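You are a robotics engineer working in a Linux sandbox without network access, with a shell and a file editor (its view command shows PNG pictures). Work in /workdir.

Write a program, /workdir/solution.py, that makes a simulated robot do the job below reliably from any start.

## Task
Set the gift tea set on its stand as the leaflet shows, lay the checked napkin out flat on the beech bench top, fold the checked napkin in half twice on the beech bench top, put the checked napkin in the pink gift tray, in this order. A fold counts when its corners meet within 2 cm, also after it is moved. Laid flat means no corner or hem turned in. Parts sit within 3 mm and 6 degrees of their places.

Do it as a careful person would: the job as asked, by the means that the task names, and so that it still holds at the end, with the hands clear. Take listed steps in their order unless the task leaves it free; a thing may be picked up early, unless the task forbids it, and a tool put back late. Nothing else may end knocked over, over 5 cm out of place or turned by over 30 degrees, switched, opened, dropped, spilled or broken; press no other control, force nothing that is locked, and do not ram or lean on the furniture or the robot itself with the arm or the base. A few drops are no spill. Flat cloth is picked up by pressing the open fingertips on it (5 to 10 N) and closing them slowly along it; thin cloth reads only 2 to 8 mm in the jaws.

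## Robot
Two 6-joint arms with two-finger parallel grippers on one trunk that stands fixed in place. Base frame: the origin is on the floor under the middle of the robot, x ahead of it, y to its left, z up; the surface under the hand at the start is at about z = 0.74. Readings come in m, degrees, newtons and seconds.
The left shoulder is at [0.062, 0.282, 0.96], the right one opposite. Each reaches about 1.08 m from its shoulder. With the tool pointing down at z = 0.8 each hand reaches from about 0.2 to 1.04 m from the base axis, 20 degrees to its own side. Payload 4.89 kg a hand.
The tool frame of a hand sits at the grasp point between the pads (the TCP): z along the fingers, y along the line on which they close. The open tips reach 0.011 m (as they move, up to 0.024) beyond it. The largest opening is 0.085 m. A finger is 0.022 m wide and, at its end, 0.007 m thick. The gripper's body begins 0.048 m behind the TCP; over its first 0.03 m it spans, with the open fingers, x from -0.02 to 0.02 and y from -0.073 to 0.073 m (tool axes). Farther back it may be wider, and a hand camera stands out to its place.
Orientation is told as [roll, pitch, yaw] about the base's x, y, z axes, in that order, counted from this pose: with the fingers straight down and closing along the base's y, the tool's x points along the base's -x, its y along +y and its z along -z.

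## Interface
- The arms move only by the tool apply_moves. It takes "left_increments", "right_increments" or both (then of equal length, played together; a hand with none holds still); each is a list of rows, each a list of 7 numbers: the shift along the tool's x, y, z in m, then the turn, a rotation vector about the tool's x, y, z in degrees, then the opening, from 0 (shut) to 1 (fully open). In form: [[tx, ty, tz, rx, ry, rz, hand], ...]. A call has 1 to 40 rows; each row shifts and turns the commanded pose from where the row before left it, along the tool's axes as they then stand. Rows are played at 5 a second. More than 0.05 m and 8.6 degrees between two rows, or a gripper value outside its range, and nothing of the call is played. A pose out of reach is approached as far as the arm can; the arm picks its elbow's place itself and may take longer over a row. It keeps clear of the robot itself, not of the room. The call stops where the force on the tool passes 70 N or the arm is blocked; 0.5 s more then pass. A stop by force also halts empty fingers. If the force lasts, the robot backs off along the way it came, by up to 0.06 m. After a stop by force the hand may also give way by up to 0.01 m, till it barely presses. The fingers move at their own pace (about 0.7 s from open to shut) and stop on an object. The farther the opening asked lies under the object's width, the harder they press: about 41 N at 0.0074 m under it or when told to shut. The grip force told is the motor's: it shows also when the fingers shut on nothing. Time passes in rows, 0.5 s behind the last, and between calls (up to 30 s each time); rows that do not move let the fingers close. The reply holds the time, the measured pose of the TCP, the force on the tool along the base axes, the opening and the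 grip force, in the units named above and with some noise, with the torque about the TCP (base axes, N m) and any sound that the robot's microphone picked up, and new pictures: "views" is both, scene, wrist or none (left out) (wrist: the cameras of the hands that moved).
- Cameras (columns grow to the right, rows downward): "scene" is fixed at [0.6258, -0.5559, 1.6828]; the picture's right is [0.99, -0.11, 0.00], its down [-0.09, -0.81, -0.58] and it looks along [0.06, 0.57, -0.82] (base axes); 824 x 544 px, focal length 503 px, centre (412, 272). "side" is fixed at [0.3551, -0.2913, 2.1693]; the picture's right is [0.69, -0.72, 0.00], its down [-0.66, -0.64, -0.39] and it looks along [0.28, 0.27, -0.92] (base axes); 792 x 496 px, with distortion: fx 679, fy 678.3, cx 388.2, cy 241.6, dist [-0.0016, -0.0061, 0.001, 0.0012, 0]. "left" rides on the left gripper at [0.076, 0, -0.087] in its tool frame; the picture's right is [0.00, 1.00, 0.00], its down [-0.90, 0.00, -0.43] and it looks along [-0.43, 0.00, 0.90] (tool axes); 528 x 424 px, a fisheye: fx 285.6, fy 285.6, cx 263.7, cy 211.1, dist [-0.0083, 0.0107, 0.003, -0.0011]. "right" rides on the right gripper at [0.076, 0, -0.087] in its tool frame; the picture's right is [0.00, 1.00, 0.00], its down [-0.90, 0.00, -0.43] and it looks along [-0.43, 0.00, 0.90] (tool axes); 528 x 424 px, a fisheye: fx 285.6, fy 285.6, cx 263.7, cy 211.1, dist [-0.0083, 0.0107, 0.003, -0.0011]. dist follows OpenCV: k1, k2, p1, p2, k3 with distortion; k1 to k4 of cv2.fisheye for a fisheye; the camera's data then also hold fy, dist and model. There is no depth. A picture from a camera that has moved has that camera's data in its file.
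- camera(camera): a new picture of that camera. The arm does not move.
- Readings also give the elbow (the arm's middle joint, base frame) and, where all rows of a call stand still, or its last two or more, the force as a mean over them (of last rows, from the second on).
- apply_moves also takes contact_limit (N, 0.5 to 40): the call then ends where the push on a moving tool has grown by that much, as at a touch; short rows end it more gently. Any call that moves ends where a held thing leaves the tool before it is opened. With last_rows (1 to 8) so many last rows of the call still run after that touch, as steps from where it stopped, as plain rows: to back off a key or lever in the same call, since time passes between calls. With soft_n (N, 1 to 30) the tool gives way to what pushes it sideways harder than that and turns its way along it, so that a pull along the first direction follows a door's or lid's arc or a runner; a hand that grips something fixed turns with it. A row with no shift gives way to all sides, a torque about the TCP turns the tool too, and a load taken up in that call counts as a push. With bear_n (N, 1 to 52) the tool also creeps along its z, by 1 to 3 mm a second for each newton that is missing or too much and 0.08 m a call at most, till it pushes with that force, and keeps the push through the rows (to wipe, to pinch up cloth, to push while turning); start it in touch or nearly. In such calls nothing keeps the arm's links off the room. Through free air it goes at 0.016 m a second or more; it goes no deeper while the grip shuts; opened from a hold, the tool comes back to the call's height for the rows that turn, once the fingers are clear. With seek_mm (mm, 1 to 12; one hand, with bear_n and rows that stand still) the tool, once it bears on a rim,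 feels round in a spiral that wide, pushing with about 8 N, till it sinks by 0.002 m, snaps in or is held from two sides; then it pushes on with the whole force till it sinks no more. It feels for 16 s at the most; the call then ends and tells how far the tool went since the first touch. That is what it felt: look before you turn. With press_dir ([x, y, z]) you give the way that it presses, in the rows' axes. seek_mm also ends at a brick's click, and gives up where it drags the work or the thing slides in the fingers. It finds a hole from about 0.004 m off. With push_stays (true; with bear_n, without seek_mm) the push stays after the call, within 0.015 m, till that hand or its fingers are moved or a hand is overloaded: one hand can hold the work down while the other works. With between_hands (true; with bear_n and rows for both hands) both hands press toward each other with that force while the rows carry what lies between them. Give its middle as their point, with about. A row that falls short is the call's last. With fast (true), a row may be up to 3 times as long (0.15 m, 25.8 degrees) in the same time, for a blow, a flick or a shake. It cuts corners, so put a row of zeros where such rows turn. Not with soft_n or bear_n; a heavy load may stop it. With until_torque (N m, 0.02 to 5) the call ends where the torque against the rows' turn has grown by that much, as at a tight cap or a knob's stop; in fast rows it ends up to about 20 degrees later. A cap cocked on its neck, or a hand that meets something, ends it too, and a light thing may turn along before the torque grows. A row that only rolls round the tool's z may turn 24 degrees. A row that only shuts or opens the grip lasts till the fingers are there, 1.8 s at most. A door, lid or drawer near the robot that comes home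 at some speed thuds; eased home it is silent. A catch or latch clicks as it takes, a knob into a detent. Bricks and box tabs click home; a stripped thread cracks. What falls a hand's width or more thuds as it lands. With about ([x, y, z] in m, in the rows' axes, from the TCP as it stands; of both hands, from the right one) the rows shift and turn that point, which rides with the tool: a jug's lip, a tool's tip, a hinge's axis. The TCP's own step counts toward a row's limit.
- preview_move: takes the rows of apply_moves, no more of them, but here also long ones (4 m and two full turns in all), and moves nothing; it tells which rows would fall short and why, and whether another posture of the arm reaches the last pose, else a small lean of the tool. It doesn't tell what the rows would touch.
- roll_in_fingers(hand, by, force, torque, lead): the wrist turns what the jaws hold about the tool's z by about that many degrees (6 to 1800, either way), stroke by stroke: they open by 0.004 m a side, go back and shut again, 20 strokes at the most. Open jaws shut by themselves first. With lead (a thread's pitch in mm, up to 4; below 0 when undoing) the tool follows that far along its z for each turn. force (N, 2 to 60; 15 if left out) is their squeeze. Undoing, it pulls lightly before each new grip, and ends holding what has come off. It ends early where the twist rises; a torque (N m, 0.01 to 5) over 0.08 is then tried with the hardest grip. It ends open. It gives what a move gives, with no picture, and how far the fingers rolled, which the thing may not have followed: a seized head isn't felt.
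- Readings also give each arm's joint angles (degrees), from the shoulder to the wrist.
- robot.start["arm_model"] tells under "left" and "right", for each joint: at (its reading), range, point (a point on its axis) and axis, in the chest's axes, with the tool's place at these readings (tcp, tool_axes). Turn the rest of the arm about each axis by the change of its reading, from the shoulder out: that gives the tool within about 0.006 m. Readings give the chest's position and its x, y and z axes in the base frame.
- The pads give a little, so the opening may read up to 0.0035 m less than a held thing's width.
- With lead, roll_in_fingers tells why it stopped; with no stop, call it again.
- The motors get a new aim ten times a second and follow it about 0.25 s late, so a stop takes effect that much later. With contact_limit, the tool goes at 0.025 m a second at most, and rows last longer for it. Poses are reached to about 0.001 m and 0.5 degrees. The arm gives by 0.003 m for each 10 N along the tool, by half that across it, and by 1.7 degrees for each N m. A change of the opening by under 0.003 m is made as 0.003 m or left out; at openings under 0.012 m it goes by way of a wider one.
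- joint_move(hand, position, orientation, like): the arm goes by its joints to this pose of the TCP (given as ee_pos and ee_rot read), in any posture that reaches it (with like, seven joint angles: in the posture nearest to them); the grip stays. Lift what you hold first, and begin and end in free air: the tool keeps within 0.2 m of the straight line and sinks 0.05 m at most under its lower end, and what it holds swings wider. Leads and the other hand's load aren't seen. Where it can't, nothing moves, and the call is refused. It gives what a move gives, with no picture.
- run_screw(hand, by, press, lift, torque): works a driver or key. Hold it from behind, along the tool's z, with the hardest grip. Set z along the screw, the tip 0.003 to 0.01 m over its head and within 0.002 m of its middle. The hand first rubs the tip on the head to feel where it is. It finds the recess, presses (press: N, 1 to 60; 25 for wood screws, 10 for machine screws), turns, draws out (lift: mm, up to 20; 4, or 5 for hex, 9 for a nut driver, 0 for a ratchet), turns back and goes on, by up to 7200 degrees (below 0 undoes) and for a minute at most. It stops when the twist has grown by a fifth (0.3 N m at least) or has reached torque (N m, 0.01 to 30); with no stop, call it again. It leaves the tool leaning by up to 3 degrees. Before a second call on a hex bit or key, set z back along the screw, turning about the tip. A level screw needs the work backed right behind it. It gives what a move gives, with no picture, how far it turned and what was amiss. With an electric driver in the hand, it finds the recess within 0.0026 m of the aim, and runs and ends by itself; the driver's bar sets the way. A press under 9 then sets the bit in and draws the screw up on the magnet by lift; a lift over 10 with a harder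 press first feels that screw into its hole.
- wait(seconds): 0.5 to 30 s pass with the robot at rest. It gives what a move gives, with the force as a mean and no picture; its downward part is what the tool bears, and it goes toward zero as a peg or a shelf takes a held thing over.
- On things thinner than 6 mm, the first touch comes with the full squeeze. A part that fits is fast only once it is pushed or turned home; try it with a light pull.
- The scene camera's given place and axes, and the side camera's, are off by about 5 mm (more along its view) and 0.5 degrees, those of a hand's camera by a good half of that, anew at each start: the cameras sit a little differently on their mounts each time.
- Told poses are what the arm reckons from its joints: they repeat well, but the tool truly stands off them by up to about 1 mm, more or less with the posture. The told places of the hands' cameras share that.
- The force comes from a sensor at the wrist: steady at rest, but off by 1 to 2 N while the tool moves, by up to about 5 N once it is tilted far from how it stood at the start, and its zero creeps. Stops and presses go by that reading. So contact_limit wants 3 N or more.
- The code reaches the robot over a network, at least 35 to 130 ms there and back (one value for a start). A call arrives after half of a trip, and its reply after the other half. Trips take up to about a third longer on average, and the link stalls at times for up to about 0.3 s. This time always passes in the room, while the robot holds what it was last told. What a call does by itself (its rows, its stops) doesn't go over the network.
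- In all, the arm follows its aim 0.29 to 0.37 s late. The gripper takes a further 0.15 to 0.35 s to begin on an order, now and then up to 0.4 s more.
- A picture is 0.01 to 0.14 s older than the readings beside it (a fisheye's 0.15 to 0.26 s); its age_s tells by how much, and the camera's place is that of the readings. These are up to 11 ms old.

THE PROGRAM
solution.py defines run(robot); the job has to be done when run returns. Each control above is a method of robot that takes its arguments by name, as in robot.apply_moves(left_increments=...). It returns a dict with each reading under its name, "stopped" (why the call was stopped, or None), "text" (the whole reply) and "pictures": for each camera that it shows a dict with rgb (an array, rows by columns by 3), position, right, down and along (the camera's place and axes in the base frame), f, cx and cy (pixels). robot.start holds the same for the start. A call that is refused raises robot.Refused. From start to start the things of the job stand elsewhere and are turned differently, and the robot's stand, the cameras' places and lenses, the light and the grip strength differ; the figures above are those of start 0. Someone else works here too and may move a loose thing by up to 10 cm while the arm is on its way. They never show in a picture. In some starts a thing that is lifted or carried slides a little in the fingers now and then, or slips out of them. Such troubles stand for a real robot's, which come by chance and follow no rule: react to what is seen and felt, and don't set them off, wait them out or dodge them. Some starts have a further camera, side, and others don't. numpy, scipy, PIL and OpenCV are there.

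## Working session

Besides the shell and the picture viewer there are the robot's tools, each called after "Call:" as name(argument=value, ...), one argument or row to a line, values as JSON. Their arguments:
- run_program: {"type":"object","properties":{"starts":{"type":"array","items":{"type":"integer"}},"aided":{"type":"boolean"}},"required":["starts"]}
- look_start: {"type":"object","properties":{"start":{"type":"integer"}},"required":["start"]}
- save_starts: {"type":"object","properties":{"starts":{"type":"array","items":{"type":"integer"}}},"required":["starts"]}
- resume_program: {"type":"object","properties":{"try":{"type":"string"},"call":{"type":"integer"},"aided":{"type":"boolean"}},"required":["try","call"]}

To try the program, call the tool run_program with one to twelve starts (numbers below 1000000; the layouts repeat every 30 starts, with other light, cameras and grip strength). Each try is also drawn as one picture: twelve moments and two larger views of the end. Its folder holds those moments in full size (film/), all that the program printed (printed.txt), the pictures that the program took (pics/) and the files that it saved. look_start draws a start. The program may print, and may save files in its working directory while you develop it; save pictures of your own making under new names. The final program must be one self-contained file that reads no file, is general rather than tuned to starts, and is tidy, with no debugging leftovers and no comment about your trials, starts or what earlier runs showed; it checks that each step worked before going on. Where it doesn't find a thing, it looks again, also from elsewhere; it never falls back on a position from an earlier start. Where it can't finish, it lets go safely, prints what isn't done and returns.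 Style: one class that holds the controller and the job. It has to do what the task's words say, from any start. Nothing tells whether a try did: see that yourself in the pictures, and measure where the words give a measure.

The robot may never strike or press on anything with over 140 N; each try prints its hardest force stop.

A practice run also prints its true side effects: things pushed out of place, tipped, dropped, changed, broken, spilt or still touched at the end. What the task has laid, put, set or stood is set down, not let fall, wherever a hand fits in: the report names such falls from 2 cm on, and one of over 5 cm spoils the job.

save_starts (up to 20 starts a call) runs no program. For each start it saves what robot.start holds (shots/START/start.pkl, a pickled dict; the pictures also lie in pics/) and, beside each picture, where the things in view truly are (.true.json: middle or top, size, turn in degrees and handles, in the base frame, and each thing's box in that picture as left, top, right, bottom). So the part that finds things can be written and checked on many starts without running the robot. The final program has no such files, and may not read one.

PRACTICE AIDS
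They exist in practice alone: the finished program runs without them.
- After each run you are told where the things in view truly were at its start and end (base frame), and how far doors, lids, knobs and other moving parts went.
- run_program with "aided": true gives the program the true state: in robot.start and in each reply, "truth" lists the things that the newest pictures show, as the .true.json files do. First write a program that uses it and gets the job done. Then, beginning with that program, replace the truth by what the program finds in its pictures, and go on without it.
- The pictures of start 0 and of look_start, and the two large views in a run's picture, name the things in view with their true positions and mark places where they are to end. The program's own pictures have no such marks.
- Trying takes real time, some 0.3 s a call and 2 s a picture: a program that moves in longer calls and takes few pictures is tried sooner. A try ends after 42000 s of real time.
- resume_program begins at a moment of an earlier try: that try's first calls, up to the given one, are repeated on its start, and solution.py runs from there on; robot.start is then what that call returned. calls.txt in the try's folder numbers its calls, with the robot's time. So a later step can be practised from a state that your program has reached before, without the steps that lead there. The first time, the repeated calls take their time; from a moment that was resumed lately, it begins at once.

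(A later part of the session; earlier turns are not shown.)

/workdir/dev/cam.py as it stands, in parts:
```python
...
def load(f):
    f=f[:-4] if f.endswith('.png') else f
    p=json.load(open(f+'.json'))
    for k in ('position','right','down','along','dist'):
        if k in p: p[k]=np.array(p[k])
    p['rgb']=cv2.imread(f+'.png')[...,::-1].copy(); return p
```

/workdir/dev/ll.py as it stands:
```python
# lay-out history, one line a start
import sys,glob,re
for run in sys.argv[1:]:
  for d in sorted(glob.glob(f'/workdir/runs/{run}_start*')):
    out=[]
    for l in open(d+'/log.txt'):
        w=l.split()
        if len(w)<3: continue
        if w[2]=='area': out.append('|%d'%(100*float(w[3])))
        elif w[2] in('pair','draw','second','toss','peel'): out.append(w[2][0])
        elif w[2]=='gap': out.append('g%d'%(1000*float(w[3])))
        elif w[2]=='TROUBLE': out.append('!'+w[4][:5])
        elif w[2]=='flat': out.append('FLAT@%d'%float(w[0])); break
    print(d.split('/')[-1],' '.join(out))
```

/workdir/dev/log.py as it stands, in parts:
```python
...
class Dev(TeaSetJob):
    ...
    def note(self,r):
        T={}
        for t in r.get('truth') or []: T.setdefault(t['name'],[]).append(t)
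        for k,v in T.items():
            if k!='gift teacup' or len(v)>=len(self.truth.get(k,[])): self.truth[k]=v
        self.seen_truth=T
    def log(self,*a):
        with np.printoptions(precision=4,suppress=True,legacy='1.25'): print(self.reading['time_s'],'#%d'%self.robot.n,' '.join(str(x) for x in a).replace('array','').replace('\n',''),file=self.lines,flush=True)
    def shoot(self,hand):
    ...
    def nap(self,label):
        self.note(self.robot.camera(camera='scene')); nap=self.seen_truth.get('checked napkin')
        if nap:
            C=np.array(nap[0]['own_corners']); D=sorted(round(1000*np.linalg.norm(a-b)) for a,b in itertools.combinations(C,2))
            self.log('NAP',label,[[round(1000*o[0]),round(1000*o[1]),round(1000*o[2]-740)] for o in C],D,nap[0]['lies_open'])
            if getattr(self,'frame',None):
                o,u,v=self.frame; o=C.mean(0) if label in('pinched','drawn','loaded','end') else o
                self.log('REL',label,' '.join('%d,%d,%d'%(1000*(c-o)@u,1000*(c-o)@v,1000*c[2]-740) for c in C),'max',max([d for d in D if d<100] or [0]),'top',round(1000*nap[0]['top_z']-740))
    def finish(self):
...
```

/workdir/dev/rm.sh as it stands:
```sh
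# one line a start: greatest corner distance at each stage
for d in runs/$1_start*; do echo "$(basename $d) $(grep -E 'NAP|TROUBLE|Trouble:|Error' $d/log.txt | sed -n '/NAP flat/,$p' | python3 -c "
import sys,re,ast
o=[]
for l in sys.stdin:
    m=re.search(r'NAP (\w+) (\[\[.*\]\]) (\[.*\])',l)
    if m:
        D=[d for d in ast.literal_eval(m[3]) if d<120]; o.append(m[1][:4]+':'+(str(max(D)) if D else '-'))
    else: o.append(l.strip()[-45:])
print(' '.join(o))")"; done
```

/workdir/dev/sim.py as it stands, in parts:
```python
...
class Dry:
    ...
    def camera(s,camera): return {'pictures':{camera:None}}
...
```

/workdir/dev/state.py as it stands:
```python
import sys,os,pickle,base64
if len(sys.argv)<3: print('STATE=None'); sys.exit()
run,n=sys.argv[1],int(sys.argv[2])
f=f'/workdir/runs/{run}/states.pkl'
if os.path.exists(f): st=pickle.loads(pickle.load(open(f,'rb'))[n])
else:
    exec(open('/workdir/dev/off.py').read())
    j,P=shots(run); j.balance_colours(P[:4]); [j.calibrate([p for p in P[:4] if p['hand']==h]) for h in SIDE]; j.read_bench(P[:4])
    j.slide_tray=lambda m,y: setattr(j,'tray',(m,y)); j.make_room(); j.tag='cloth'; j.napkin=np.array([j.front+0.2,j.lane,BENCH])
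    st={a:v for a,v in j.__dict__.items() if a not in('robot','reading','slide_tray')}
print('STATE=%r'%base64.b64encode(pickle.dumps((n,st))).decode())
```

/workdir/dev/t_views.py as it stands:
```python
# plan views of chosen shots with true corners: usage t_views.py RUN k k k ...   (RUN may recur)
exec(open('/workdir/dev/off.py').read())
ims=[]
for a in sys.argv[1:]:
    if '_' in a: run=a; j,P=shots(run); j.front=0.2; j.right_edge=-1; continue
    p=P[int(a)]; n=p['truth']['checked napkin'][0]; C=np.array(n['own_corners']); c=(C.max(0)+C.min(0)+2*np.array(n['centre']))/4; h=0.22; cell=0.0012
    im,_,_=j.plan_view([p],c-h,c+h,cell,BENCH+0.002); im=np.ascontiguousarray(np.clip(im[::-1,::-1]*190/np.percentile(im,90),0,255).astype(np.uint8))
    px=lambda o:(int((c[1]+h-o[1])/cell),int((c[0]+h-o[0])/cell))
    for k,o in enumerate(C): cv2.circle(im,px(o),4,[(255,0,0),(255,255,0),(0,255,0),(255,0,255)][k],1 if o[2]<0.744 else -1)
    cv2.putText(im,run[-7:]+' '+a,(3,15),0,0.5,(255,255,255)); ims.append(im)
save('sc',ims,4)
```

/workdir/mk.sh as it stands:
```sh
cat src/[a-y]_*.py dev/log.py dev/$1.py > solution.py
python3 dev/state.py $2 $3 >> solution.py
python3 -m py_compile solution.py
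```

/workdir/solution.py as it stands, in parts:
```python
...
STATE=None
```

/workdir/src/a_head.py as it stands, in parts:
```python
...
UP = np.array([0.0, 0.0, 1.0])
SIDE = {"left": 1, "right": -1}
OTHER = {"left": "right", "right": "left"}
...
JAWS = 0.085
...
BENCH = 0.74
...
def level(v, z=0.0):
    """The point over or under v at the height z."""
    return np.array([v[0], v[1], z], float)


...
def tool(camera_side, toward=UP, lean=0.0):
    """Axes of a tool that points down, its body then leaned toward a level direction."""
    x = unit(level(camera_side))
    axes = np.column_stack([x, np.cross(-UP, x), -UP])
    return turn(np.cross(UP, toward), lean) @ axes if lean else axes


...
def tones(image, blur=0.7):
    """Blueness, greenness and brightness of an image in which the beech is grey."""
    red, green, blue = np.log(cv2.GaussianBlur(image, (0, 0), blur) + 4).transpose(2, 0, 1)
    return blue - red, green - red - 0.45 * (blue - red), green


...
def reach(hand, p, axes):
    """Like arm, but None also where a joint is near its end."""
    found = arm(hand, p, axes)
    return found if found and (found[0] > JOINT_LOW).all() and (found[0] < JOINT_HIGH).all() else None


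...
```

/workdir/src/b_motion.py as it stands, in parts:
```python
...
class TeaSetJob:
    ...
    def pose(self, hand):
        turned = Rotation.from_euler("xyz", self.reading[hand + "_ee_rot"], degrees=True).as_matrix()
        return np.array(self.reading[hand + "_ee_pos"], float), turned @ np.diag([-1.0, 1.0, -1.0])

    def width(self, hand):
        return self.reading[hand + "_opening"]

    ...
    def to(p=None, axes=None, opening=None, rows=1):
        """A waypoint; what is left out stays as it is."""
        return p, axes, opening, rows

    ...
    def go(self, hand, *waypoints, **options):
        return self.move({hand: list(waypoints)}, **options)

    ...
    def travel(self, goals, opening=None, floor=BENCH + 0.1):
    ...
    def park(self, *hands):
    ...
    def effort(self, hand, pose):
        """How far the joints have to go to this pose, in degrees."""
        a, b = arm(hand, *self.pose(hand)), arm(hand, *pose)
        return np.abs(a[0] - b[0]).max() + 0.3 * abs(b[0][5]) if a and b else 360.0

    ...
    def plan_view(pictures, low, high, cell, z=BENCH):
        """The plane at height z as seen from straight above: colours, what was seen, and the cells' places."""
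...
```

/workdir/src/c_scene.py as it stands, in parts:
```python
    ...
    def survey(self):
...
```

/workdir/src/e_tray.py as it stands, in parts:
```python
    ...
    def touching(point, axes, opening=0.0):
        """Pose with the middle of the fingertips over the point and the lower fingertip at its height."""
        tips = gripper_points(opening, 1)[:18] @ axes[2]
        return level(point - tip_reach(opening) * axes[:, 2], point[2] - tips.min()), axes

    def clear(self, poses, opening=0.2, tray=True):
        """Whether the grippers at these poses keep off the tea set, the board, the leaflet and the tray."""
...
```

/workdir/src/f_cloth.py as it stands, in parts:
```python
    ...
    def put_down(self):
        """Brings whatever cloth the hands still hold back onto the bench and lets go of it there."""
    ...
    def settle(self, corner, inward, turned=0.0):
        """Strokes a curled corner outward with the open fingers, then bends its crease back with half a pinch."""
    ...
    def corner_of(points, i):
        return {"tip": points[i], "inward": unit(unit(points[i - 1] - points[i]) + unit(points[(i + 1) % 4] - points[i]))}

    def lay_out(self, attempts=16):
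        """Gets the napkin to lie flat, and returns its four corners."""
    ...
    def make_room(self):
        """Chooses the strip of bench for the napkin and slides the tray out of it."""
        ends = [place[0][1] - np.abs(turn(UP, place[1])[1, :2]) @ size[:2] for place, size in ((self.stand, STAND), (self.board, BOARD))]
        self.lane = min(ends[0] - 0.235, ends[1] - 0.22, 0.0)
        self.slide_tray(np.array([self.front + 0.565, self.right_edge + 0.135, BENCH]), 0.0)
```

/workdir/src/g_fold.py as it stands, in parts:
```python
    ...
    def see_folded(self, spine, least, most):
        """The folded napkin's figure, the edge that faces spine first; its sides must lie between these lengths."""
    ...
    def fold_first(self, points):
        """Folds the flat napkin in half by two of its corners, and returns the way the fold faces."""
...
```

```bash
cd /workdir && grep -hE "TRIAL|TIPS" runs/029_start22/log.txt | cut -d' ' -f3- | cut -c1-110; python3 - <<'E'
import json,glob
f=sorted(glob.glob('/workdir/shots/0/pics/*scene*.true.json'))[0]
for t in json.load(open(f)):
    if 'napkin' in t['name']: print(t)
E
for n in 4 6 17 1; do grep -E "NAP flat" runs/052_start$n/log.txt | cut -d' ' -f4-; done
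```

```text
TRIAL right -0.006 0.036 0 7 1.0
TIPS before [(2, 10, 1, 4), (3, 19, -10, 6)] [0.0848, 0.0413]
TIPS pressed [(2, 12, 3, 9), (3, 18, -9, 5)] [0.0848, 0.0416]
TIPS closing [(2, 13, 4, 7), (3, 15, -8, 2)] [0.0848, 0.0264]
TIPS closing [(2, 33, 12, 11), (3, 32, -9, 0)] [0.0848, 0.002]
TIPS lifted [(2, 53, 13, 48), (3, 52, -10, 38)] [0.0848, 0.002]
TRIAL left -0.006 0.036 6 7 1.0
TIPS before [(0, 20, -12, 2), (1, 14, -11, 2)] [0.0416, 0.034]
TIPS pressed [(0, 20, -11, 1), (1, 13, -12, 5)] [0.0422, 0.034]
TIPS closing [(0, 19, -12, 1), (1, 13, -12, 8)] [0.0277, 0.034]
TIPS closing [(0, 28, -13, 0), (1, 30, -12, 6)] [0.0017, 0.034]
TIPS lifted [(0, 19, -12, 5), (1, 51, -12, 42)] [0.0017, 0.034]
flat [[454, -252, 8], [733, -236, 11], [731, 41, 3], [445, 31, 1]] [277, 279, 283, 286, 393, 403] 0.98
flat [[682, -254, 5], [695, 29, 5], [407, 43, 1], [396, -241, 1]] [283, 284, 286, 288, 403, 405] 0.99
flat [[787, 127, 6], [506, 114, 9], [510, -167, 2], [798, -157, 1]] [281, 281, 284, 288, 398, 404] 0.98
flat [[504, -252, 3], [789, -228, 7], [776, 53, 1], [491, 39, 1]] [281, 285, 286, 291, 400, 409] 0.98Traceback (most recent call last):
  File "<stdin>", line 4, in <module>
TypeError: string indices must be integers, not 'str'
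```

```bash
cd /workdir && cat > dev/x6.py <<'E'
class Dev(Dev):
    def tips(j,c):
        j.note(j.robot.camera(camera='scene')); nap=j.seen_truth.get('checked napkin')
        if not nap: return '?'
        C=np.array(nap[0]['own_corners']); s=np.cross(UP,c['inward']); k=sorted(np.argsort(np.linalg.norm(C-c['tip'],axis=1))[:2])
        return ' '.join('%d,%d,%d'%(1000*(o-c['tip'])@c['inward'],1000*(o-c['tip'])@s,1000*o[2]-740) for o in C[k])
    def trial(j,c,name,outer,inner,tilt,force=7):
        inward=c['inward']; half=(inner-outer)/2; op=2*half/JAWS; ways=[]
        for hand,side in itertools.product(SIDE,(1,-1)):
            A=tool(side*np.cross(UP,inward),-inward,tilt); down=j.touching(level(c['tip']+(outer+half)*inward,BENCH+0.004),A,op)
            if reach(hand,*down) and j.clear({hand:down},op): ways.append((j.effort(hand,down),hand,down))
        _,hand,down=min(ways,key=lambda w:w[0]); j.park(OTHER[hand])
        j.travel({hand:(down[0]+0.03*UP,down[1])},op,BENCH+0.05); t0=j.tips(c)
        j.go(hand,j.to(*down,rows=3))
        j.go(hand,j.to(rows=4),j.to(j.pose(hand)[0]+0.8*half*inward,opening=0.12,rows=5),j.to(opening=0),bear_n=force)
        p=j.pose(hand)[0]
        try: j.go(hand,j.to(p+0.015*UP,rows=2),j.to(p+0.05*UP+0.045*inward,rows=3),j.to(rows=2))
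        except Trouble: j.log('slip')
        j.tag='lift'; pic=j.shoot(hand); j.tag='cloth'; w=j.width(hand); t1=j.tips(c)
        image,seen,places=j.plan_view([pic],c['tip']-0.03,c['tip']+0.03,0.001); m=seen&(np.linalg.norm(places-c['tip']-0.018*inward,axis=-1)<0.012)
        left=(tones(image)[0][m]>0.27).mean() if m.any() else -1
        try: j.go(hand,j.to(p+0.012*UP,rows=3),j.to(p+0.004*UP-0.012*inward,rows=2),j.to(opening=0.45,rows=3),j.to(rows=2),j.to(p+0.04*UP-0.012*inward,rows=2))
        except Trouble: j.go(hand,j.to(opening=0.45),j.to(rows=3),j.to(j.pose(hand)[0]+0.04*UP))
        j.settle(c['tip'],inward,0.01)
        j.log('TRY',name,'|',t0,'|',t1,'| w %.1f left %.2f'%(1000*w,left))
def main(j):
    if not STATE: j.survey(); j.park('left'); j.make_room()
    j.tag='cloth'
    P=j.lay_out(12); j.log('flat',P); j.nap('flat'); s=j.fold_first(P)
    V=[('A',-0.006,0.05,0),('B',-0.006,0.05,4),('C',-0.006,0.05,10),('D',0.014,0.056,0)]
    k0=int(j.front*1e5+j.lane*1e5)%4
    for r in range(3):
        P=j.see_folded(s,(0.2,0.1),(0.35,0.2))['points']
        for i in (2,3):
            try: j.trial(j.corner_of(P,i),*V[(k0+r+2*i)%4])
            except Exception as e: j.log('TROUBLE',repr(e)); j.put_down()
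E
sh mk.sh x6; python3 dev/t_views.py 052_start8 $(grep -B1 " area " runs/052_start8/log.txt | grep shot | awk '{print $4}' | tail -9 | head -8 | tr '\n' ' ')
```

```text
(no output)
```

View /workdir/v/sc.png

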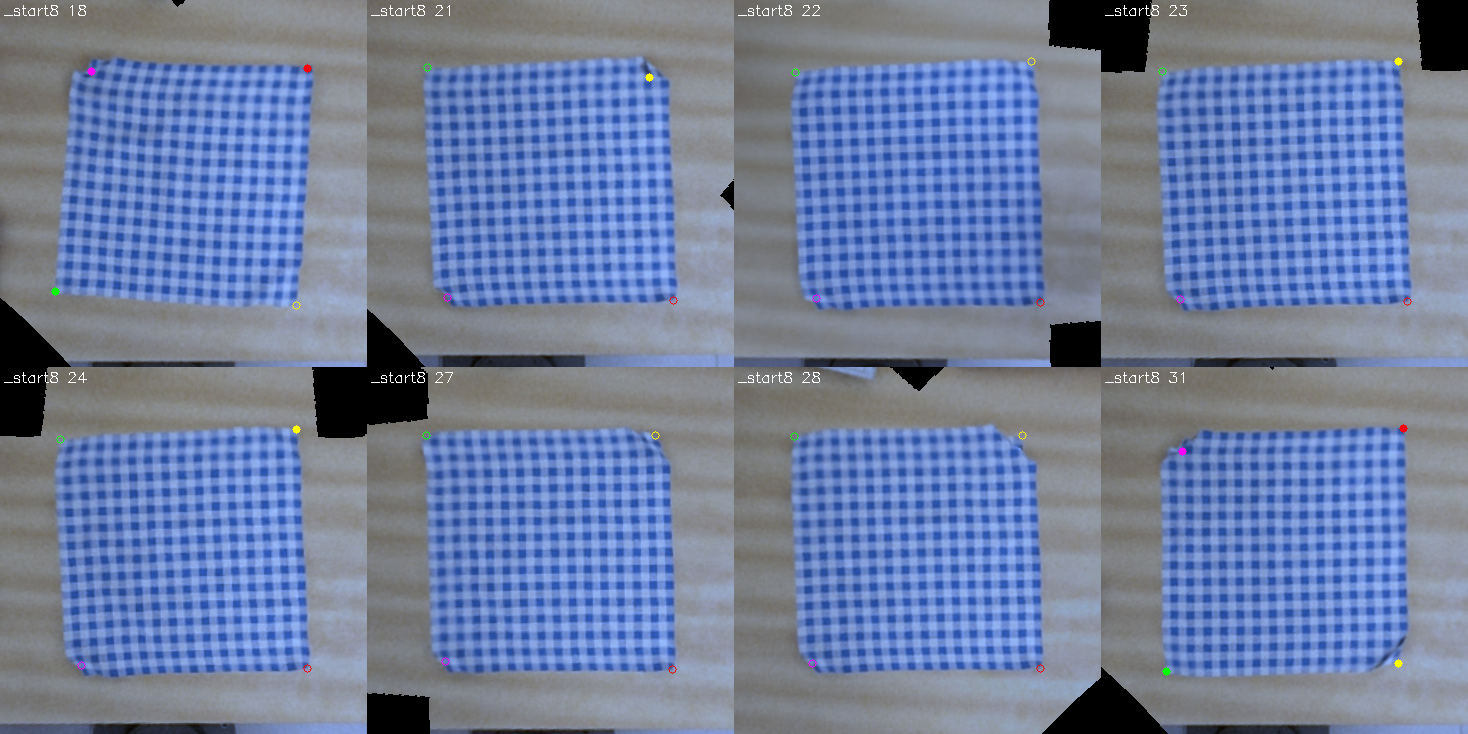

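Call:
run_program(
  starts=[15,21,23,25,26,27,29,9,19,6],
  aided=true,
)

```text
start 15: the program ran to its end; ended at 216 s after 92 calls; force stops 0; side effects: ts tray was pushed out of place; ts napkin is still touched; picture: runs/053_start15/film.png
truly, at the start (base frame, m): tea set stand middle [0.453, 0.248, 0.747], turned -90.0 degrees; gift teapot middle [0.652, 0.278, 0.777], turned -90.0 degrees; coiled teapot lid middle [0.708, 0.208, 0.752], turned 120.0 degrees; gift teacup middle [0.701, 0.357, 0.758], turned 135.0 degrees; gift teacup middle [0.555, 0.332, 0.764], turned -33.0 degrees; gift teacup middle [0.631, 0.145, 0.764], turned 82.0 degrees; gift teacup middle [0.59, 0.231, 0.764], turned -27.0 degrees; checked napkin middle [0.625, -0.093, 0.755], its own corners [[0.579, -0.101, 0.742], [0.667, -0.13, 0.741], [0.736, -0.09, 0.741], [0.54, 0.019, 0.741]], 35% lying open; beech bench top top [0.73, 0.145, 0.74], turned -90.0 degrees; tray top [0.552, -0.304, 0.744], turned -98.0 degrees; pink gift tray middle [0.552, -0.304, 0.751], turned -98.0 degrees; board of tea things middle [0.62, 0.245, 0.746], turned -90.0 degrees; tea set leaflet middle [0.905, 0.17, 0.873], turned -69.0 degrees
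truly, at the end (base frame, m): tea set stand middle [0.453, 0.248, 0.747], turned -90.0 degrees; gift teapot middle [0.652, 0.278, 0.777], turned -90.0 degrees; coiled teapot lid middle [0.708, 0.208, 0.752], turned 120.0 degrees; gift teacup middle [0.701, 0.357, 0.758], turned 135.0 degrees; gift teacup middle [0.555, 0.332, 0.764], turned -33.0 degrees; gift teacup middle [0.631, 0.145, 0.764], turned 82.0 degrees; gift teacup middle [0.59, 0.231, 0.764], turned -27.0 degrees; checked napkin middle [0.544, -0.088, 0.748], its own corners [[0.7, 0.035, 0.741], [0.478, 0.021, 0.833], [0.374, -0.206, 0.745], [0.664, -0.245, 0.749]], 89% lying open; beech bench top top [0.73, 0.145, 0.74], turned -90.0 degrees; tray top [0.903, -0.344, 0.744], turned -90.0 degrees; board of tea things middle [0.62, 0.245, 0.746], turned -90.0 degrees; tea set leaflet middle [0.905, 0.17, 0.873], turned -69.0 degrees
Trouble('a move was stopped: stopped in row 6 (right hand): the held thing left the tool; the commanded pose is now the measured one')

start 21: the program ran to its end; ended at 915 s after 377 calls; force stops 0; side effects: ts tray was pushed out of place; picture: runs/053_start21/film.png
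truly, at the start (base frame, m): tea set stand middle [0.573, 0.371, 0.747], turned -89.0 degrees; gift teapot middle [0.785, 0.311, 0.777], turned 174.0 degrees; coiled teapot lid middle [0.752, 0.243, 0.759], turned -90.0 degrees; gift teacup middle [0.783, 0.404, 0.764], turned -130.0 degrees; gift teacup middle [0.688, 0.182, 0.764], turned -102.0 degrees; gift teacup middle [0.668, 0.274, 0.764], turned -180.0 degrees; gift teacup middle [0.758, 0.167, 0.756], turned -106.0 degrees; checked napkin middle [0.628, -0.045, 0.756], its own corners [[0.578, -0.055, 0.741], [0.675, -0.065, 0.741], [0.724, -0.022, 0.741], [0.519, 0.03, 0.741]], 30% lying open; beech bench top top [0.83, 0.195, 0.74], turned -90.0 degrees; tray top [0.613, -0.266, 0.744], turned -109.0 degrees; board of tea things middle [0.72, 0.295, 0.746], turned -90.0 degrees; pink gift tray middle [0.613, -0.266, 0.751], turned -109.0 degrees; tea set leaflet middle [1.002, 0.153, 0.873], turned -108.0 degrees
truly, at the end (base frame, m): tea set stand middle [0.573, 0.371, 0.747], turned -89.0 degrees; gift teapot middle [0.785, 0.311, 0.777], turned 174.0 degrees; coiled teapot lid middle [0.752, 0.243, 0.759], turned -90.0 degrees; gift teacup middle [0.783, 0.404, 0.764], turned -130.0 degrees; gift teacup middle [0.688, 0.182, 0.764], turned -102.0 degrees; gift teacup middle [0.668, 0.274, 0.764], turned -180.0 degrees; gift teacup middle [0.758, 0.167, 0.756], turned -106.0 degrees; checked napkin middle [0.534, -0.107, 0.742], its own corners [[0.491, 0.041, 0.744], [0.457, -0.229, 0.742], [0.459, -0.239, 0.744], [0.498, 0.027, 0.741]], 49% lying open; beech bench top top [0.83, 0.195, 0.74], turned -90.0 degrees; tray top [1.002, -0.296, 0.744], turned -90.0 degrees

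start 23: the program ran to its end; ended at 420 s after 190 calls; force stops 0; side effects: ts tray was pushed out of place; picture: runs/053_start23/film.png
truly, at the start (base frame, m): tea set stand middle [0.501, 0.252, 0.747], turned -93.0 degrees; gift teapot middle [0.699, 0.281, 0.777], turned 6.0 degrees; coiled teapot lid middle [0.702, 0.143, 0.759], turned -90.0 degrees; gift teacup middle [0.634, 0.283, 0.764], turned -90.0 degrees; gift teacup middle [0.616, 0.113, 0.764], turned -64.0 degrees; gift teacup middle [0.634, 0.167, 0.764], turned -90.0 degrees; gift teacup middle [0.725, 0.085, 0.764], turned -142.0 degrees; checked napkin middle [0.693, -0.086, 0.757], its own corners [[0.639, -0.096, 0.741], [0.746, -0.098, 0.742], [0.794, -0.06, 0.741], [0.593, -0.013, 0.741]], 28% lying open; beech bench top top [0.78, 0.095, 0.74], turned -90.0 degrees; tray top [0.623, -0.31, 0.744], turned -92.0 degrees; board of tea things middle [0.67, 0.195, 0.746], turned -90.0 degrees; pink gift tray middle [0.623, -0.31, 0.751], turned -92.0 degrees; tea set leaflet middle [0.996, 0.077, 0.873], turned -91.0 degrees
truly, at the end (base frame, m): tea set stand middle [0.501, 0.252, 0.747], turned -93.0 degrees; gift teapot middle [0.699, 0.281, 0.777], turned 6.0 degrees; coiled teapot lid middle [0.702, 0.143, 0.759], turned -90.0 degrees; gift teacup middle [0.634, 0.283, 0.764], turned -90.0 degrees; gift teacup middle [0.616, 0.113, 0.764], turned -64.0 degrees; gift teacup middle [0.634, 0.167, 0.764], turned -90.0 degrees; gift teacup middle [0.725, 0.085, 0.764], turned -142.0 degrees; checked napkin middle [0.46, -0.097, 0.742], its own corners [[0.376, 0.031, 0.744], [0.435, -0.241, 0.741], [0.419, -0.249, 0.745], [0.408, 0.015, 0.741]],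 50% lying open; beech bench top top [0.78, 0.095, 0.74], turned -90.0 degrees; tray top [0.955, -0.393, 0.744], turned -90.0 degrees; board of tea things middle [0.67, 0.195, 0.746], turned -90.0 degrees

start 25: the program ran to its end; ended at 506 s after 217 calls; force stops 0; side effects: ts tray was pushed out of place; picture: runs/053_start25/film.png
truly, at the start (base frame, m): tea set stand middle [0.497, 0.329, 0.747], turned -74.0 degrees; gift teapot middle [0.717, 0.409, 0.777], turned -6.0 degrees; coiled teapot lid middle [0.702, 0.343, 0.759], turned -90.0 degrees; gift teacup middle [0.733, 0.521, 0.758], turned -39.0 degrees; gift teacup middle [0.634, 0.425, 0.764], turned -90.0 degrees; gift teacup middle [0.634, 0.367, 0.764], turned -90.0 degrees; gift teacup middle [0.587, 0.485, 0.757], turned -62.0 degrees; checked napkin middle [0.652, 0.143, 0.757], its own corners [[0.586, 0.147, 0.741], [0.7, 0.094, 0.744], [0.76, 0.119, 0.741], [0.587, 0.24, 0.741]], 29% lying open; beech bench top top [0.78, 0.295, 0.74], turned -90.0 degrees; tray top [0.589, -0.106, 0.744], turned -98.0 degrees; pink gift tray middle [0.589, -0.106, 0.751], turned -98.0 degrees; board of tea things middle [0.67, 0.395, 0.746], turned -90.0 degrees
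truly, at the end (base frame, m): tea set stand middle [0.497, 0.329, 0.747], turned -74.0 degrees; gift teapot middle [0.717, 0.409, 0.777], turned -6.0 degrees; coiled teapot lid middle [0.702, 0.343, 0.759], turned -90.0 degrees; gift teacup middle [0.733, 0.521, 0.758], turned -39.0 degrees; gift teacup middle [0.634, 0.425, 0.764], turned -90.0 degrees; gift teacup middle [0.634, 0.367, 0.764], turned -90.0 degrees; gift teacup middle [0.587, 0.485, 0.757], turned -62.0 degrees; checked napkin middle [0.723, -0.006, 0.742], its own corners [[0.796, 0.131, 0.741], [0.752, -0.124, 0.741], [0.772, -0.156, 0.741], [0.779, 0.113, 0.741]], 50% lying open; beech bench top top [0.78, 0.295, 0.74], turned -90.0 degrees; tray top [0.952, -0.194, 0.744], turned -90.0 degrees; board of tea things middle [0.67, 0.395, 0.746], turned -90.0 degrees; tea set leaflet middle [0.997, 0.34, 0.873], turned -104.0 degrees; pink gift tray middle [0.952, -0.194, 0.751], turned -90.0 degrees

start 26: the program ran to its end; ended at 427 s after 183 calls; force stops 0; side effects: ts tray was pushed out of place; picture: runs/053_start26/film.png
truly, at the start (base frame, m): tea set stand middle [0.489, 0.256, 0.747], turned 97.0 degrees; gift teapot middle [0.714, 0.271, 0.777], turned 44.0 degrees; coiled teapot lid middle [0.702, 0.193, 0.759], turned -90.0 degrees; gift teacup middle [0.752, 0.365, 0.757], turned 116.0 degrees; gift teacup middle [0.636, 0.336, 0.764], turned -95.0 degrees; gift teacup middle [0.704, 0.134, 0.764], turned -37.0 degrees; gift teacup middle [0.6, 0.248, 0.764], turned -136.0 degrees; checked napkin middle [0.684, -0.068, 0.757], its own corners [[0.627, -0.074, 0.741], [0.728, -0.093, 0.741], [0.792, -0.044, 0.741], [0.597, 0.027, 0.741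]], 29% lying open; beech bench top top [0.78, 0.145, 0.74], turned -90.0 degrees; tray top [0.557, -0.307, 0.744], turned -69.0 degrees; pink gift tray middle [0.557, -0.307, 0.751], turned -69.0 degrees; board of tea things middle [0.67, 0.245, 0.746], turned -90.0 degrees
truly, at the end (base frame, m): tea set stand middle [0.489, 0.256, 0.747], turned 97.0 degrees; gift teapot middle [0.714, 0.271, 0.777], turned 44.0 degrees; coiled teapot lid middle [0.702, 0.193, 0.759], turned -90.0 degrees; gift teacup middle [0.752, 0.365, 0.757], turned 116.0 degrees; gift teacup middle [0.636, 0.336, 0.764], turned -95.0 degrees; gift teacup middle [0.704, 0.134, 0.764], turned -37.0 degrees; gift teacup middle [0.6, 0.248, 0.764], turned -136.0 degrees; checked napkin middle [0.49, -0.1, 0.743], its own corners [[0.425, 0.04, 0.741], [0.441, 0.028, 0.741], [0.435, -0.237, 0.741], [0.426, -0.225, 0.741]], 49% lying open; beech bench top top [0.78, 0.145, 0.74], turned -90.0 degrees; tray top [0.954, -0.343, 0.744], turned -90.0 degrees

start 27: the program ran to its end; ended at 518 s after 231 calls; force stops 0; side effects: ts tray was pushed out of place; picture: runs/053_start27/film.png
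truly, at the start (base frame, m): tea set stand middle [0.408, 0.178, 0.747], turned -90.0 degrees; gift teapot middle [0.626, 0.315, 0.777], turned 117.0 degrees; coiled teapot lid middle [0.602, 0.193, 0.759], turned -90.0 degrees; gift teacup middle [0.487, 0.215, 0.756], turned -168.0 degrees; gift teacup middle [0.564, 0.24, 0.764], turned 144.0 degrees; gift teacup middle [0.653, 0.205, 0.757], turned -101.0 degrees; gift teacup middle [0.532, 0.148, 0.764], turned -123.0 degrees; checked napkin middle [0.472, -0.029, 0.757], its own corners [[0.416, -0.048, 0.741], [0.518, -0.054, 0.743], [0.573, -0.01, 0.741], [0.384, 0.059, 0.741]], 29% lying open; beech bench top top [0.68, 0.145, 0.74], turned -90.0 degrees; tray top [0.428, -0.291, 0.744], turned -84.0 degrees; board of tea things middle [0.57, 0.245, 0.746], turned -90.0 degrees; pink gift tray middle [0.428, -0.291, 0.751], turned -84.0 degrees; tea set leaflet middle [0.864, 0.136, 0.873], turned -75.0 degrees
truly, at the end (base frame, m): tea set stand middle [0.408, 0.178, 0.747], turned -90.0 degrees; gift teapot middle [0.626, 0.315, 0.777], turned 117.0 degrees; coiled teapot lid middle [0.602, 0.193, 0.759], turned -90.0 degrees; gift teacup middle [0.487, 0.215, 0.756], turned -168.0 degrees; gift teacup middle [0.564, 0.24, 0.764], turned 144.0 degrees; gift teacup middle [0.653, 0.205, 0.757], turned -101.0 degrees; gift teacup middle [0.532, 0.148, 0.764], turned -123.0 degrees; checked napkin middle [0.615, -0.199, 0.742], its own corners [[0.653, -0.053, 0.742], [0.655, -0.048, 0.741], [0.7, -0.33, 0.741], [0.678, -0.31, 0.741]], 50% lying open; beech bench top top [0.68, 0.145, 0.74], turned -90.0 degrees; tray top [0.853, -0.343, 0.744], turned -90.0 degrees; tea set leaflet middle [0.864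, 0.136, 0.873], turned -75.0 degrees; board of tea things middle [0.57, 0.245, 0.746], turned -90.0 degrees; pink gift tray middle [0.853, -0.343, 0.751], turned -90.0 degrees

start 29: the program ran to its end; ended at 498 s after 227 calls; force stops 0; side effects: ts tray was pushed out of place; picture: runs/053_start29/film.png
truly, at the start (base frame, m): tea set stand middle [0.438, 0.268, 0.747], turned 81.0 degrees; gift teapot middle [0.652, 0.328, 0.777], turned -90.0 degrees; coiled teapot lid middle [0.652, 0.243, 0.759], turned -90.0 degrees; gift teacup middle [0.677, 0.399, 0.764], turned 114.0 degrees; gift teacup middle [0.702, 0.223, 0.757], turned 107.0 degrees; gift teacup middle [0.704, 0.347, 0.756], turned -10.0 degrees; gift teacup middle [0.577, 0.257, 0.764], turned 175.0 degrees; checked napkin middle [0.649, 0.015, 0.759], its own corners [[0.573, 0.002, 0.742], [0.685, -0.045, 0.762], [0.756, 0.028, 0.741], [0.583, 0.111, 0.741]], 27% lying open; beech bench top top [0.73, 0.195, 0.74], turned -90.0 degrees; tray top [0.495, -0.209, 0.744], turned -88.0 degrees; board of tea things middle [0.62, 0.295, 0.746], turned -90.0 degrees; pink gift tray middle [0.495, -0.209, 0.751], turned -88.0 degrees; tea set leaflet middle [0.95, 0.128, 0.873], turned -104.0 degrees
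truly, at the end (base frame, m): tea set stand middle [0.438, 0.268, 0.747], turned 81.0 degrees; gift teapot middle [0.652, 0.328, 0.777], turned -90.0 degrees; coiled teapot lid middle [0.652, 0.243, 0.759], turned -90.0 degrees; gift teacup middle [0.677, 0.399, 0.764], turned 114.0 degrees; gift teacup middle [0.702, 0.223, 0.757], turned 107.0 degrees; gift teacup middle [0.704, 0.347, 0.756], turned -10.0 degrees; gift teacup middle [0.577, 0.257, 0.764], turned 175.0 degrees; checked napkin middle [0.688, -0.154, 0.742], its own corners [[0.724, -0.002, 0.76], [0.718, -0.002, 0.741], [0.773, -0.28, 0.744], [0.762, -0.278, 0.742]], 50% lying open; beech bench top top [0.73, 0.195, 0.74], turned -90.0 degrees; tray top [0.901, -0.291, 0.744], turned -90.0 degrees; tea set leaflet middle [0.95, 0.128, 0.873], turned -104.0 degrees; board of tea things middle [0.62, 0.295, 0.746], turned -90.0 degrees; pink gift tray middle [0.901, -0.291, 0.751], turned -90.0 degrees

start 9: the program ran to its end; ended at 371 s after 166 calls; force stops 0; side effects: ts tray was pushed out of place; picture: runs/053_start9/film.png
truly, at the start (base frame, m): tea set stand middle [0.433, 0.153, 0.747], turned 115.0 degrees; gift teapot middle [0.682, 0.272, 0.777], turned 20.0 degrees; coiled teapot lid middle [0.652, 0.143, 0.759], turned -90.0 degrees; gift teacup middle [0.555, 0.306, 0.764], turned -30.0 degrees; gift teacup middle [0.584, 0.225, 0.764], turned -90.0 degrees; gift teacup middle [0.584, 0.167, 0.764], turned -90.0 degrees; gift teacup middle [0.618, 0.065, 0.757], turned 177.0 degrees; checked napkin middle [0.648, -0.046, 0.759], its own corners [[0.584, -0.036, 0.741], [0.679, -0.082, 0.75], [0.748, -0.087, 0.741], [0.585, 0.063, 0.741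]], 29% lying open; beech bench top top [0.73, 0.095, 0.74], turned -90.0 degrees; tray top [0.523, -0.307, 0.744], turned -82.0 degrees; board of tea things middle [0.62, 0.195, 0.746], turned -90.0 degrees; pink gift tray middle [0.523, -0.307, 0.751], turned -82.0 degrees; tea set leaflet middle [0.954, 0.068, 0.873], turned -94.0 degrees
truly, at the end (base frame, m): tea set stand middle [0.433, 0.153, 0.747], turned 115.0 degrees; gift teapot middle [0.682, 0.272, 0.777], turned 20.0 degrees; coiled teapot lid middle [0.652, 0.143, 0.759], turned -90.0 degrees; gift teacup middle [0.555, 0.306, 0.764], turned -30.0 degrees; gift teacup middle [0.584, 0.225, 0.764], turned -90.0 degrees; gift teacup middle [0.584, 0.167, 0.764], turned -90.0 degrees; gift teacup middle [0.634, 0.047, 0.751], turned -149.0 degrees; checked napkin middle [0.675, -0.237, 0.742], its own corners [[0.713, -0.085, 0.75], [0.753, -0.368, 0.745], [0.765, -0.363, 0.741], [0.712, -0.092, 0.742]], 50% lying open; beech bench top top [0.73, 0.095, 0.74], turned -90.0 degrees; tray top [0.904, -0.392, 0.744], turned -90.0 degrees; board of tea things middle [0.62, 0.195, 0.746], turned -90.0 degrees; tea set leaflet middle [0.954, 0.068, 0.873], turned -94.0 degrees; pink gift tray middle [0.904, -0.392, 0.751], turned -90.0 degrees

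start 19: the program ran to its end; ended at 463 s after 201 calls; force stops 0; side effects: ts tray was pushed out of place; picture: runs/053_start19/film.png
truly, at the start (base frame, m): tea set stand middle [0.37, 0.16, 0.747], turned -87.0 degrees; gift teapot middle [0.672, 0.07, 0.756], turned 71.0 degrees; coiled teapot lid middle [0.602, 0.143, 0.759], turned -90.0 degrees; gift teacup middle [0.601, 0.212, 0.764], turned -160.0 degrees; gift teacup middle [0.533, 0.206, 0.764], turned -1.0 degrees; gift teacup middle [0.651, 0.316, 0.758], turned -141.0 degrees; gift teacup middle [0.534, 0.142, 0.764], turned -44.0 degrees; checked napkin middle [0.527, -0.059, 0.76], its own corners [[0.471, -0.066, 0.741], [0.57, -0.075, 0.741], [0.639, -0.041, 0.741], [0.446, 0.038, 0.741]], 28% lying open; beech bench top top [0.68, 0.095, 0.74], turned -90.0 degrees; tray top [0.482, -0.384, 0.744], turned -82.0 degrees; board of tea things middle [0.57, 0.195, 0.746], turned -90.0 degrees; tea set leaflet middle [0.872, 0.0, 0.873], turned -104.0 degrees; pink gift tray middle [0.482, -0.384, 0.751], turned -82.0 degrees
truly, at the end (base frame, m): tea set stand middle [0.37, 0.16, 0.747], turned -87.0 degrees; gift teapot middle [0.673, 0.072, 0.756], turned 78.0 degrees; coiled teapot lid middle [0.602, 0.143, 0.759], turned -90.0 degrees; gift teacup middle [0.601, 0.212, 0.764], turned -160.0 degrees; gift teacup middle [0.533, 0.206, 0.764], turned -1.0 degrees; gift teacup middle [0.651, 0.316, 0.758], turned -141.0 degrees; gift teacup middle [0.534, 0.142, 0.764], turned -44.0 degrees; checked napkin middle [0.63, -0.164, 0.741], its own corners [[0.703, -0.032, 0.741], [0.675, -0.307, 0.741], [0.674, -0.31, 0.741], [0.688, -0.049, 0.742]], 50%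 lying open; beech bench top top [0.68, 0.095, 0.74], turned -90.0 degrees; tray top [0.853, -0.397, 0.744], turned -90.0 degrees; tea set leaflet middle [0.872, 0.0, 0.873], turned -104.0 degrees; board of tea things middle [0.57, 0.195, 0.746], turned -90.0 degrees; pink gift tray middle [0.853, -0.397, 0.751], turned -90.0 degrees

start 6: the program ran to its end; ended at 468 s after 204 calls; force stops 0; side effects: ts tray was pushed out of place; picture: runs/053_start6/film.png
truly, at the start (base frame, m): tea set stand middle [0.449, 0.228, 0.747], turned -83.0 degrees; gift teapot middle [0.669, 0.306, 0.777], turned 25.0 degrees; coiled teapot lid middle [0.652, 0.243, 0.759], turned -90.0 degrees; gift teacup middle [0.679, 0.387, 0.764], turned 22.0 degrees; gift teacup middle [0.612, 0.398, 0.764], turned 37.0 degrees; gift teacup middle [0.584, 0.267, 0.764], turned -90.0 degrees; gift teacup middle [0.676, 0.182, 0.764], turned 152.0 degrees; checked napkin middle [0.623, 0.036, 0.759], its own corners [[0.548, 0.037, 0.741], [0.649, -0.01, 0.748], [0.777, 0.048, 0.741], [0.561, 0.136, 0.741]], 32% lying open; beech bench top top [0.73, 0.195, 0.74], turned -90.0 degrees; tray top [0.484, -0.244, 0.744], turned -76.0 degrees; pink gift tray middle [0.484, -0.244, 0.751], turned -76.0 degrees; board of tea things middle [0.62, 0.295, 0.746], turned -90.0 degrees
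truly, at the end (base frame, m): tea set stand middle [0.449, 0.228, 0.747], turned -83.0 degrees; gift teapot middle [0.669, 0.306, 0.777], turned 25.0 degrees; coiled teapot lid middle [0.652, 0.243, 0.759], turned -90.0 degrees; gift teacup middle [0.679, 0.387, 0.764], turned 22.0 degrees; gift teacup middle [0.612, 0.398, 0.764], turned 37.0 degrees; gift teacup middle [0.584, 0.267, 0.764], turned -90.0 degrees; gift teacup middle [0.676, 0.182, 0.764], turned 152.0 degrees; checked napkin middle [0.683, -0.112, 0.742], its own corners [[0.745, 0.025, 0.744], [0.744, 0.018, 0.741], [0.738, -0.253, 0.742], [0.733, -0.244, 0.742]], 49% lying open; beech bench top top [0.73, 0.195, 0.74], turned -90.0 degrees; tray top [0.907, -0.293, 0.744], turned -90.0 degrees; tea set leaflet middle [0.94, 0.195, 0.873], turned -101.0 degrees; board of tea things middle [0.62, 0.295, 0.746], turned -90.0 degrees; pink gift tray middle [0.907, -0.293, 0.751], turned -90.0 degrees
```

```bash
cd /workdir; python3 dev/ll.py 053; sh dev/rm.sh 053; grep -E " TRY " runs/053_start*/log.txt | sed -E 's/runs.053_start([0-9]+).log.txt:[0-9.]+ #[0-9]+ TRY (.)/\2 \1/' | sort -s -k1,1
```

```text
053_start15 |34 d s g180 |63 p g262 |96 |96 FLAT@197
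053_start19 |26 d s g271 |92 p g270 |96 |97 FLAT@209
053_start21 |29 d s g270 |42 d s g207 |45 d s g230 |46 d s g270 |44 d s g161 |41 d s g234 |37 d s g270 |43 d s g246 |94 |95 FLAT@639
053_start23 |27 d s g179 |42 p g243 |93 |95 FLAT@182
053_start25 |28 d s g262 |93 |93 |94 |94 p g254 |95 |97 FLAT@261
053_start26 |27 d s g216 |77 p g262 |94 |94 FLAT@184
053_start27 |28 d s g265 |48 p g254 |91 p g254 |96 |96 FLAT@267
053_start29 |26 d !secon |21 d s g243 |49 d s g251 |95 |95 FLAT@269
053_start6 |31 d !move |34 d s g262 |93 p g254 |94 |96 FLAT@226
053_start9 |28 d s g262 |95 |95 FLAT@135
053_start15 flat:- l; the commanded pose is now the measured one
053_start19 flat:- rele:13 sett:5
053_start21 flat:- rele:21 sett:9
053_start23 flat:- rele:12 sett:8
053_start25 flat:- rele:10 sett:4
053_start26 flat:- rele:27 sett:7
053_start27 flat:- rele:13 sett:3
053_start29 flat:- rele:23 sett:11
053_start6 flat:- rele:23 sett:10
053_start9 flat:- rele:33 sett:22
A 19 | 9,6,1 4,7,1 | 88,9,53 88,7,47 | w 3.2 left 0.00
A 19 | 45,0,1 7,1,1 | 80,4,41 89,2,56 | w 2.4 left 0.00
A 21 | 13,-1,6 17,-2,1 | 88,9,63 83,-4,43 | w 2.7 left 0.00
A 23 | 13,0,2 50,1,1 | 89,-1,53 91,0,47 | w 2.4 left 0.00
A 25 | 8,0,1 5,2,2 | 88,-1,56 88,3,49 | w 2.7 left 0.00
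A 26 | 11,-7,1 22,-11,1 | 90,-12,54 90,-12,50 | w 2.8 left 0.00
A 27 | 11,3,2 15,2,1 | 88,9,66 88,2,48 | w 2.6 left 0.00
A 29 | 9,4,4 9,6,5 | 89,0,52 89,7,61 | w 2.2 left 0.00
A 6 | 10,-1,3 13,6,4 | 88,0,52 89,5,55 | w 2.9 left 0.00
A 6 | 11,0,1 18,1,1 | 88,3,55 76,12,46 | w 2.0 left 0.00
A 9 | 20,3,5 19,9,8 | 89,5,56 89,12,57 | w 2.4 left 0.00
B 19 | 19,12,1 13,11,1 | 22,12,1 89,13,48 | w 2.0 left 0.00
B 21 | 16,8,9 19,2,3 | 88,8,57 21,3,4 | w 2.1 left 0.16
B 21 | 10,0,5 27,-1,1 | 88,1,57 30,-1,1 | w 2.1 left 0.00
B 23 | 23,17,2 22,13,3 | 25,18,2 89,14,60 | w 1.6 left 0.00
B 23 | 13,-1,1 49,0,1 | 90,-1,48 95,-1,41 | w 2.8 left 0.00
B 25 | 14,-4,1 13,-5,5 | 90,-4,48 89,0,55 | w 2.4 left 0.00
B 25 | 12,2,1 6,6,1 | 88,5,47 88,8,47 | w 2.4 left 0.00
B 26 | 19,2,1 21,7,7 | 89,1,51 88,7,59 | w 2.8 left 0.00
B 26 | 11,-7,1 36,-9,1 | 90,-5,55 34,-11,1 | w 2.0 left 0.00
B 27 | 15,6,4 15,3,5 | 90,4,61 89,3,59 | w 2.9 left 0.00
B 27 | 17,7,1 32,2,1 | 88,12,62 90,1,48 | w 2.6 left 0.00
B 29 | 29,20,14 24,24,4 | 86,16,65 75,19,53 | w 1.1 left 0.00
B 29 | 12,0,4 24,8,2 | 89,0,55 89,8,58 | w 3.0 left 0.00
B 6 | 12,2,4 32,6,2 | 89,2,61 89,6,57 | w 2.9 left 0.00
B 9 | 21,15,7 9,-1,1 | 89,11,71 88,-1,69 | w 2.4 left 0.00
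B 9 | 24,16,1 33,23,1 | 89,10,71 79,18,56 | w 2.0 left 0.00
C 19 | 9,-1,1 12,-3,2 | 87,-1,42 89,0,54 | w 2.8 left 0.00
C 19 | 18,6,1 41,9,5 | 90,7,51 90,11,50 | w 2.8 left 0.00
C 21 | 20,4,8 15,0,3 | 89,5,55 90,0,51 | w 2.3 left 0.00
C 23 | 18,17,2 14,17,5 | 21,19,2 85,18,69 | w 1.6 left 0.00
C 25 | 28,-4,1 14,-1,1 | 86,-4,43 90,0,54 | w 2.4 left 0.00
C 26 | 21,0,1 20,11,6 | 29,0,1 87,12,57 | w 2.0 left 0.00
C 27 | 31,20,4 32,19,7 | 29,21,4 32,21,5 | w 0.0 left 0.00
C 29 | 26,17,16 22,20,3 | 88,14,61 24,21,4 | w 1.5 left 0.00
C 6 | 25,23,11 26,21,1 | 27,21,13 25,20,1 | w 0.0 left 0.00
C 6 | 12,3,3 24,6,2 | 22,3,3 90,7,52 | w 2.0 left 0.16
C 9 | 17,8,7 9,-3,1 | 86,9,73 90,-2,52 | w 2.0 left 0.00
D 19 | 12,2,1 12,0,1 | 96,5,48 96,2,46 | w 3.6 left 0.00
D 21 | 10,-1,7 15,-4,1 | 95,-1,46 95,-4,44 | w 2.7 left 0.00
D 21 | 20,0,6 15,-6,2 | 97,0,50 96,-5,49 | w 2.3 left 0.00
D 23 | 6,0,1 14,-2,2 | 88,11,36 98,1,47 | w 2.0 left 0.00
D 23 | 19,17,2 14,17,6 | 82,13,48 97,7,85 | w 2.0 left 0.00
D 25 | 9,4,1 8,9,1 | 93,5,46 91,10,46 | w 2.4 left 0.00
D 25 | 17,-4,1 15,-2,1 | 96,-6,48 97,-2,48 | w 2.7 left 0.00
D 26 | 8,-3,1 12,-4,1 | 94,-3,43 96,-4,43 | w 2.5 left 0.00
D 26 | 21,-7,1 18,4,6 | 96,-6,49 96,7,60 | w 2.5 left 0.00
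D 27 | 11,-1,1 11,0,1 | 94,-2,47 75,-6,42 | w 2.6 left 0.00
D 27 | 14,3,4 17,4,6 | 82,-2,47 96,4,83 | w 2.6 left 0.00
D 29 | 11,-4,3 9,-1,2 | 94,-5,46 90,0,45 | w 2.2 left 0.00
D 29 | 23,18,12 21,18,5 | 96,9,74 82,13,52 | w 1.9 left 0.00
D 6 | 12,5,13 12,5,1 | 94,6,47 93,6,42 | w 2.3 left 0.00
D 9 | 22,12,10 15,14,1 | 97,0,74 92,19,43 | w 2.4 left 0.00
D 9 | 15,8,6 9,-1,1 | 96,5,64 93,0,46 | w 2.4 left 0.00
```

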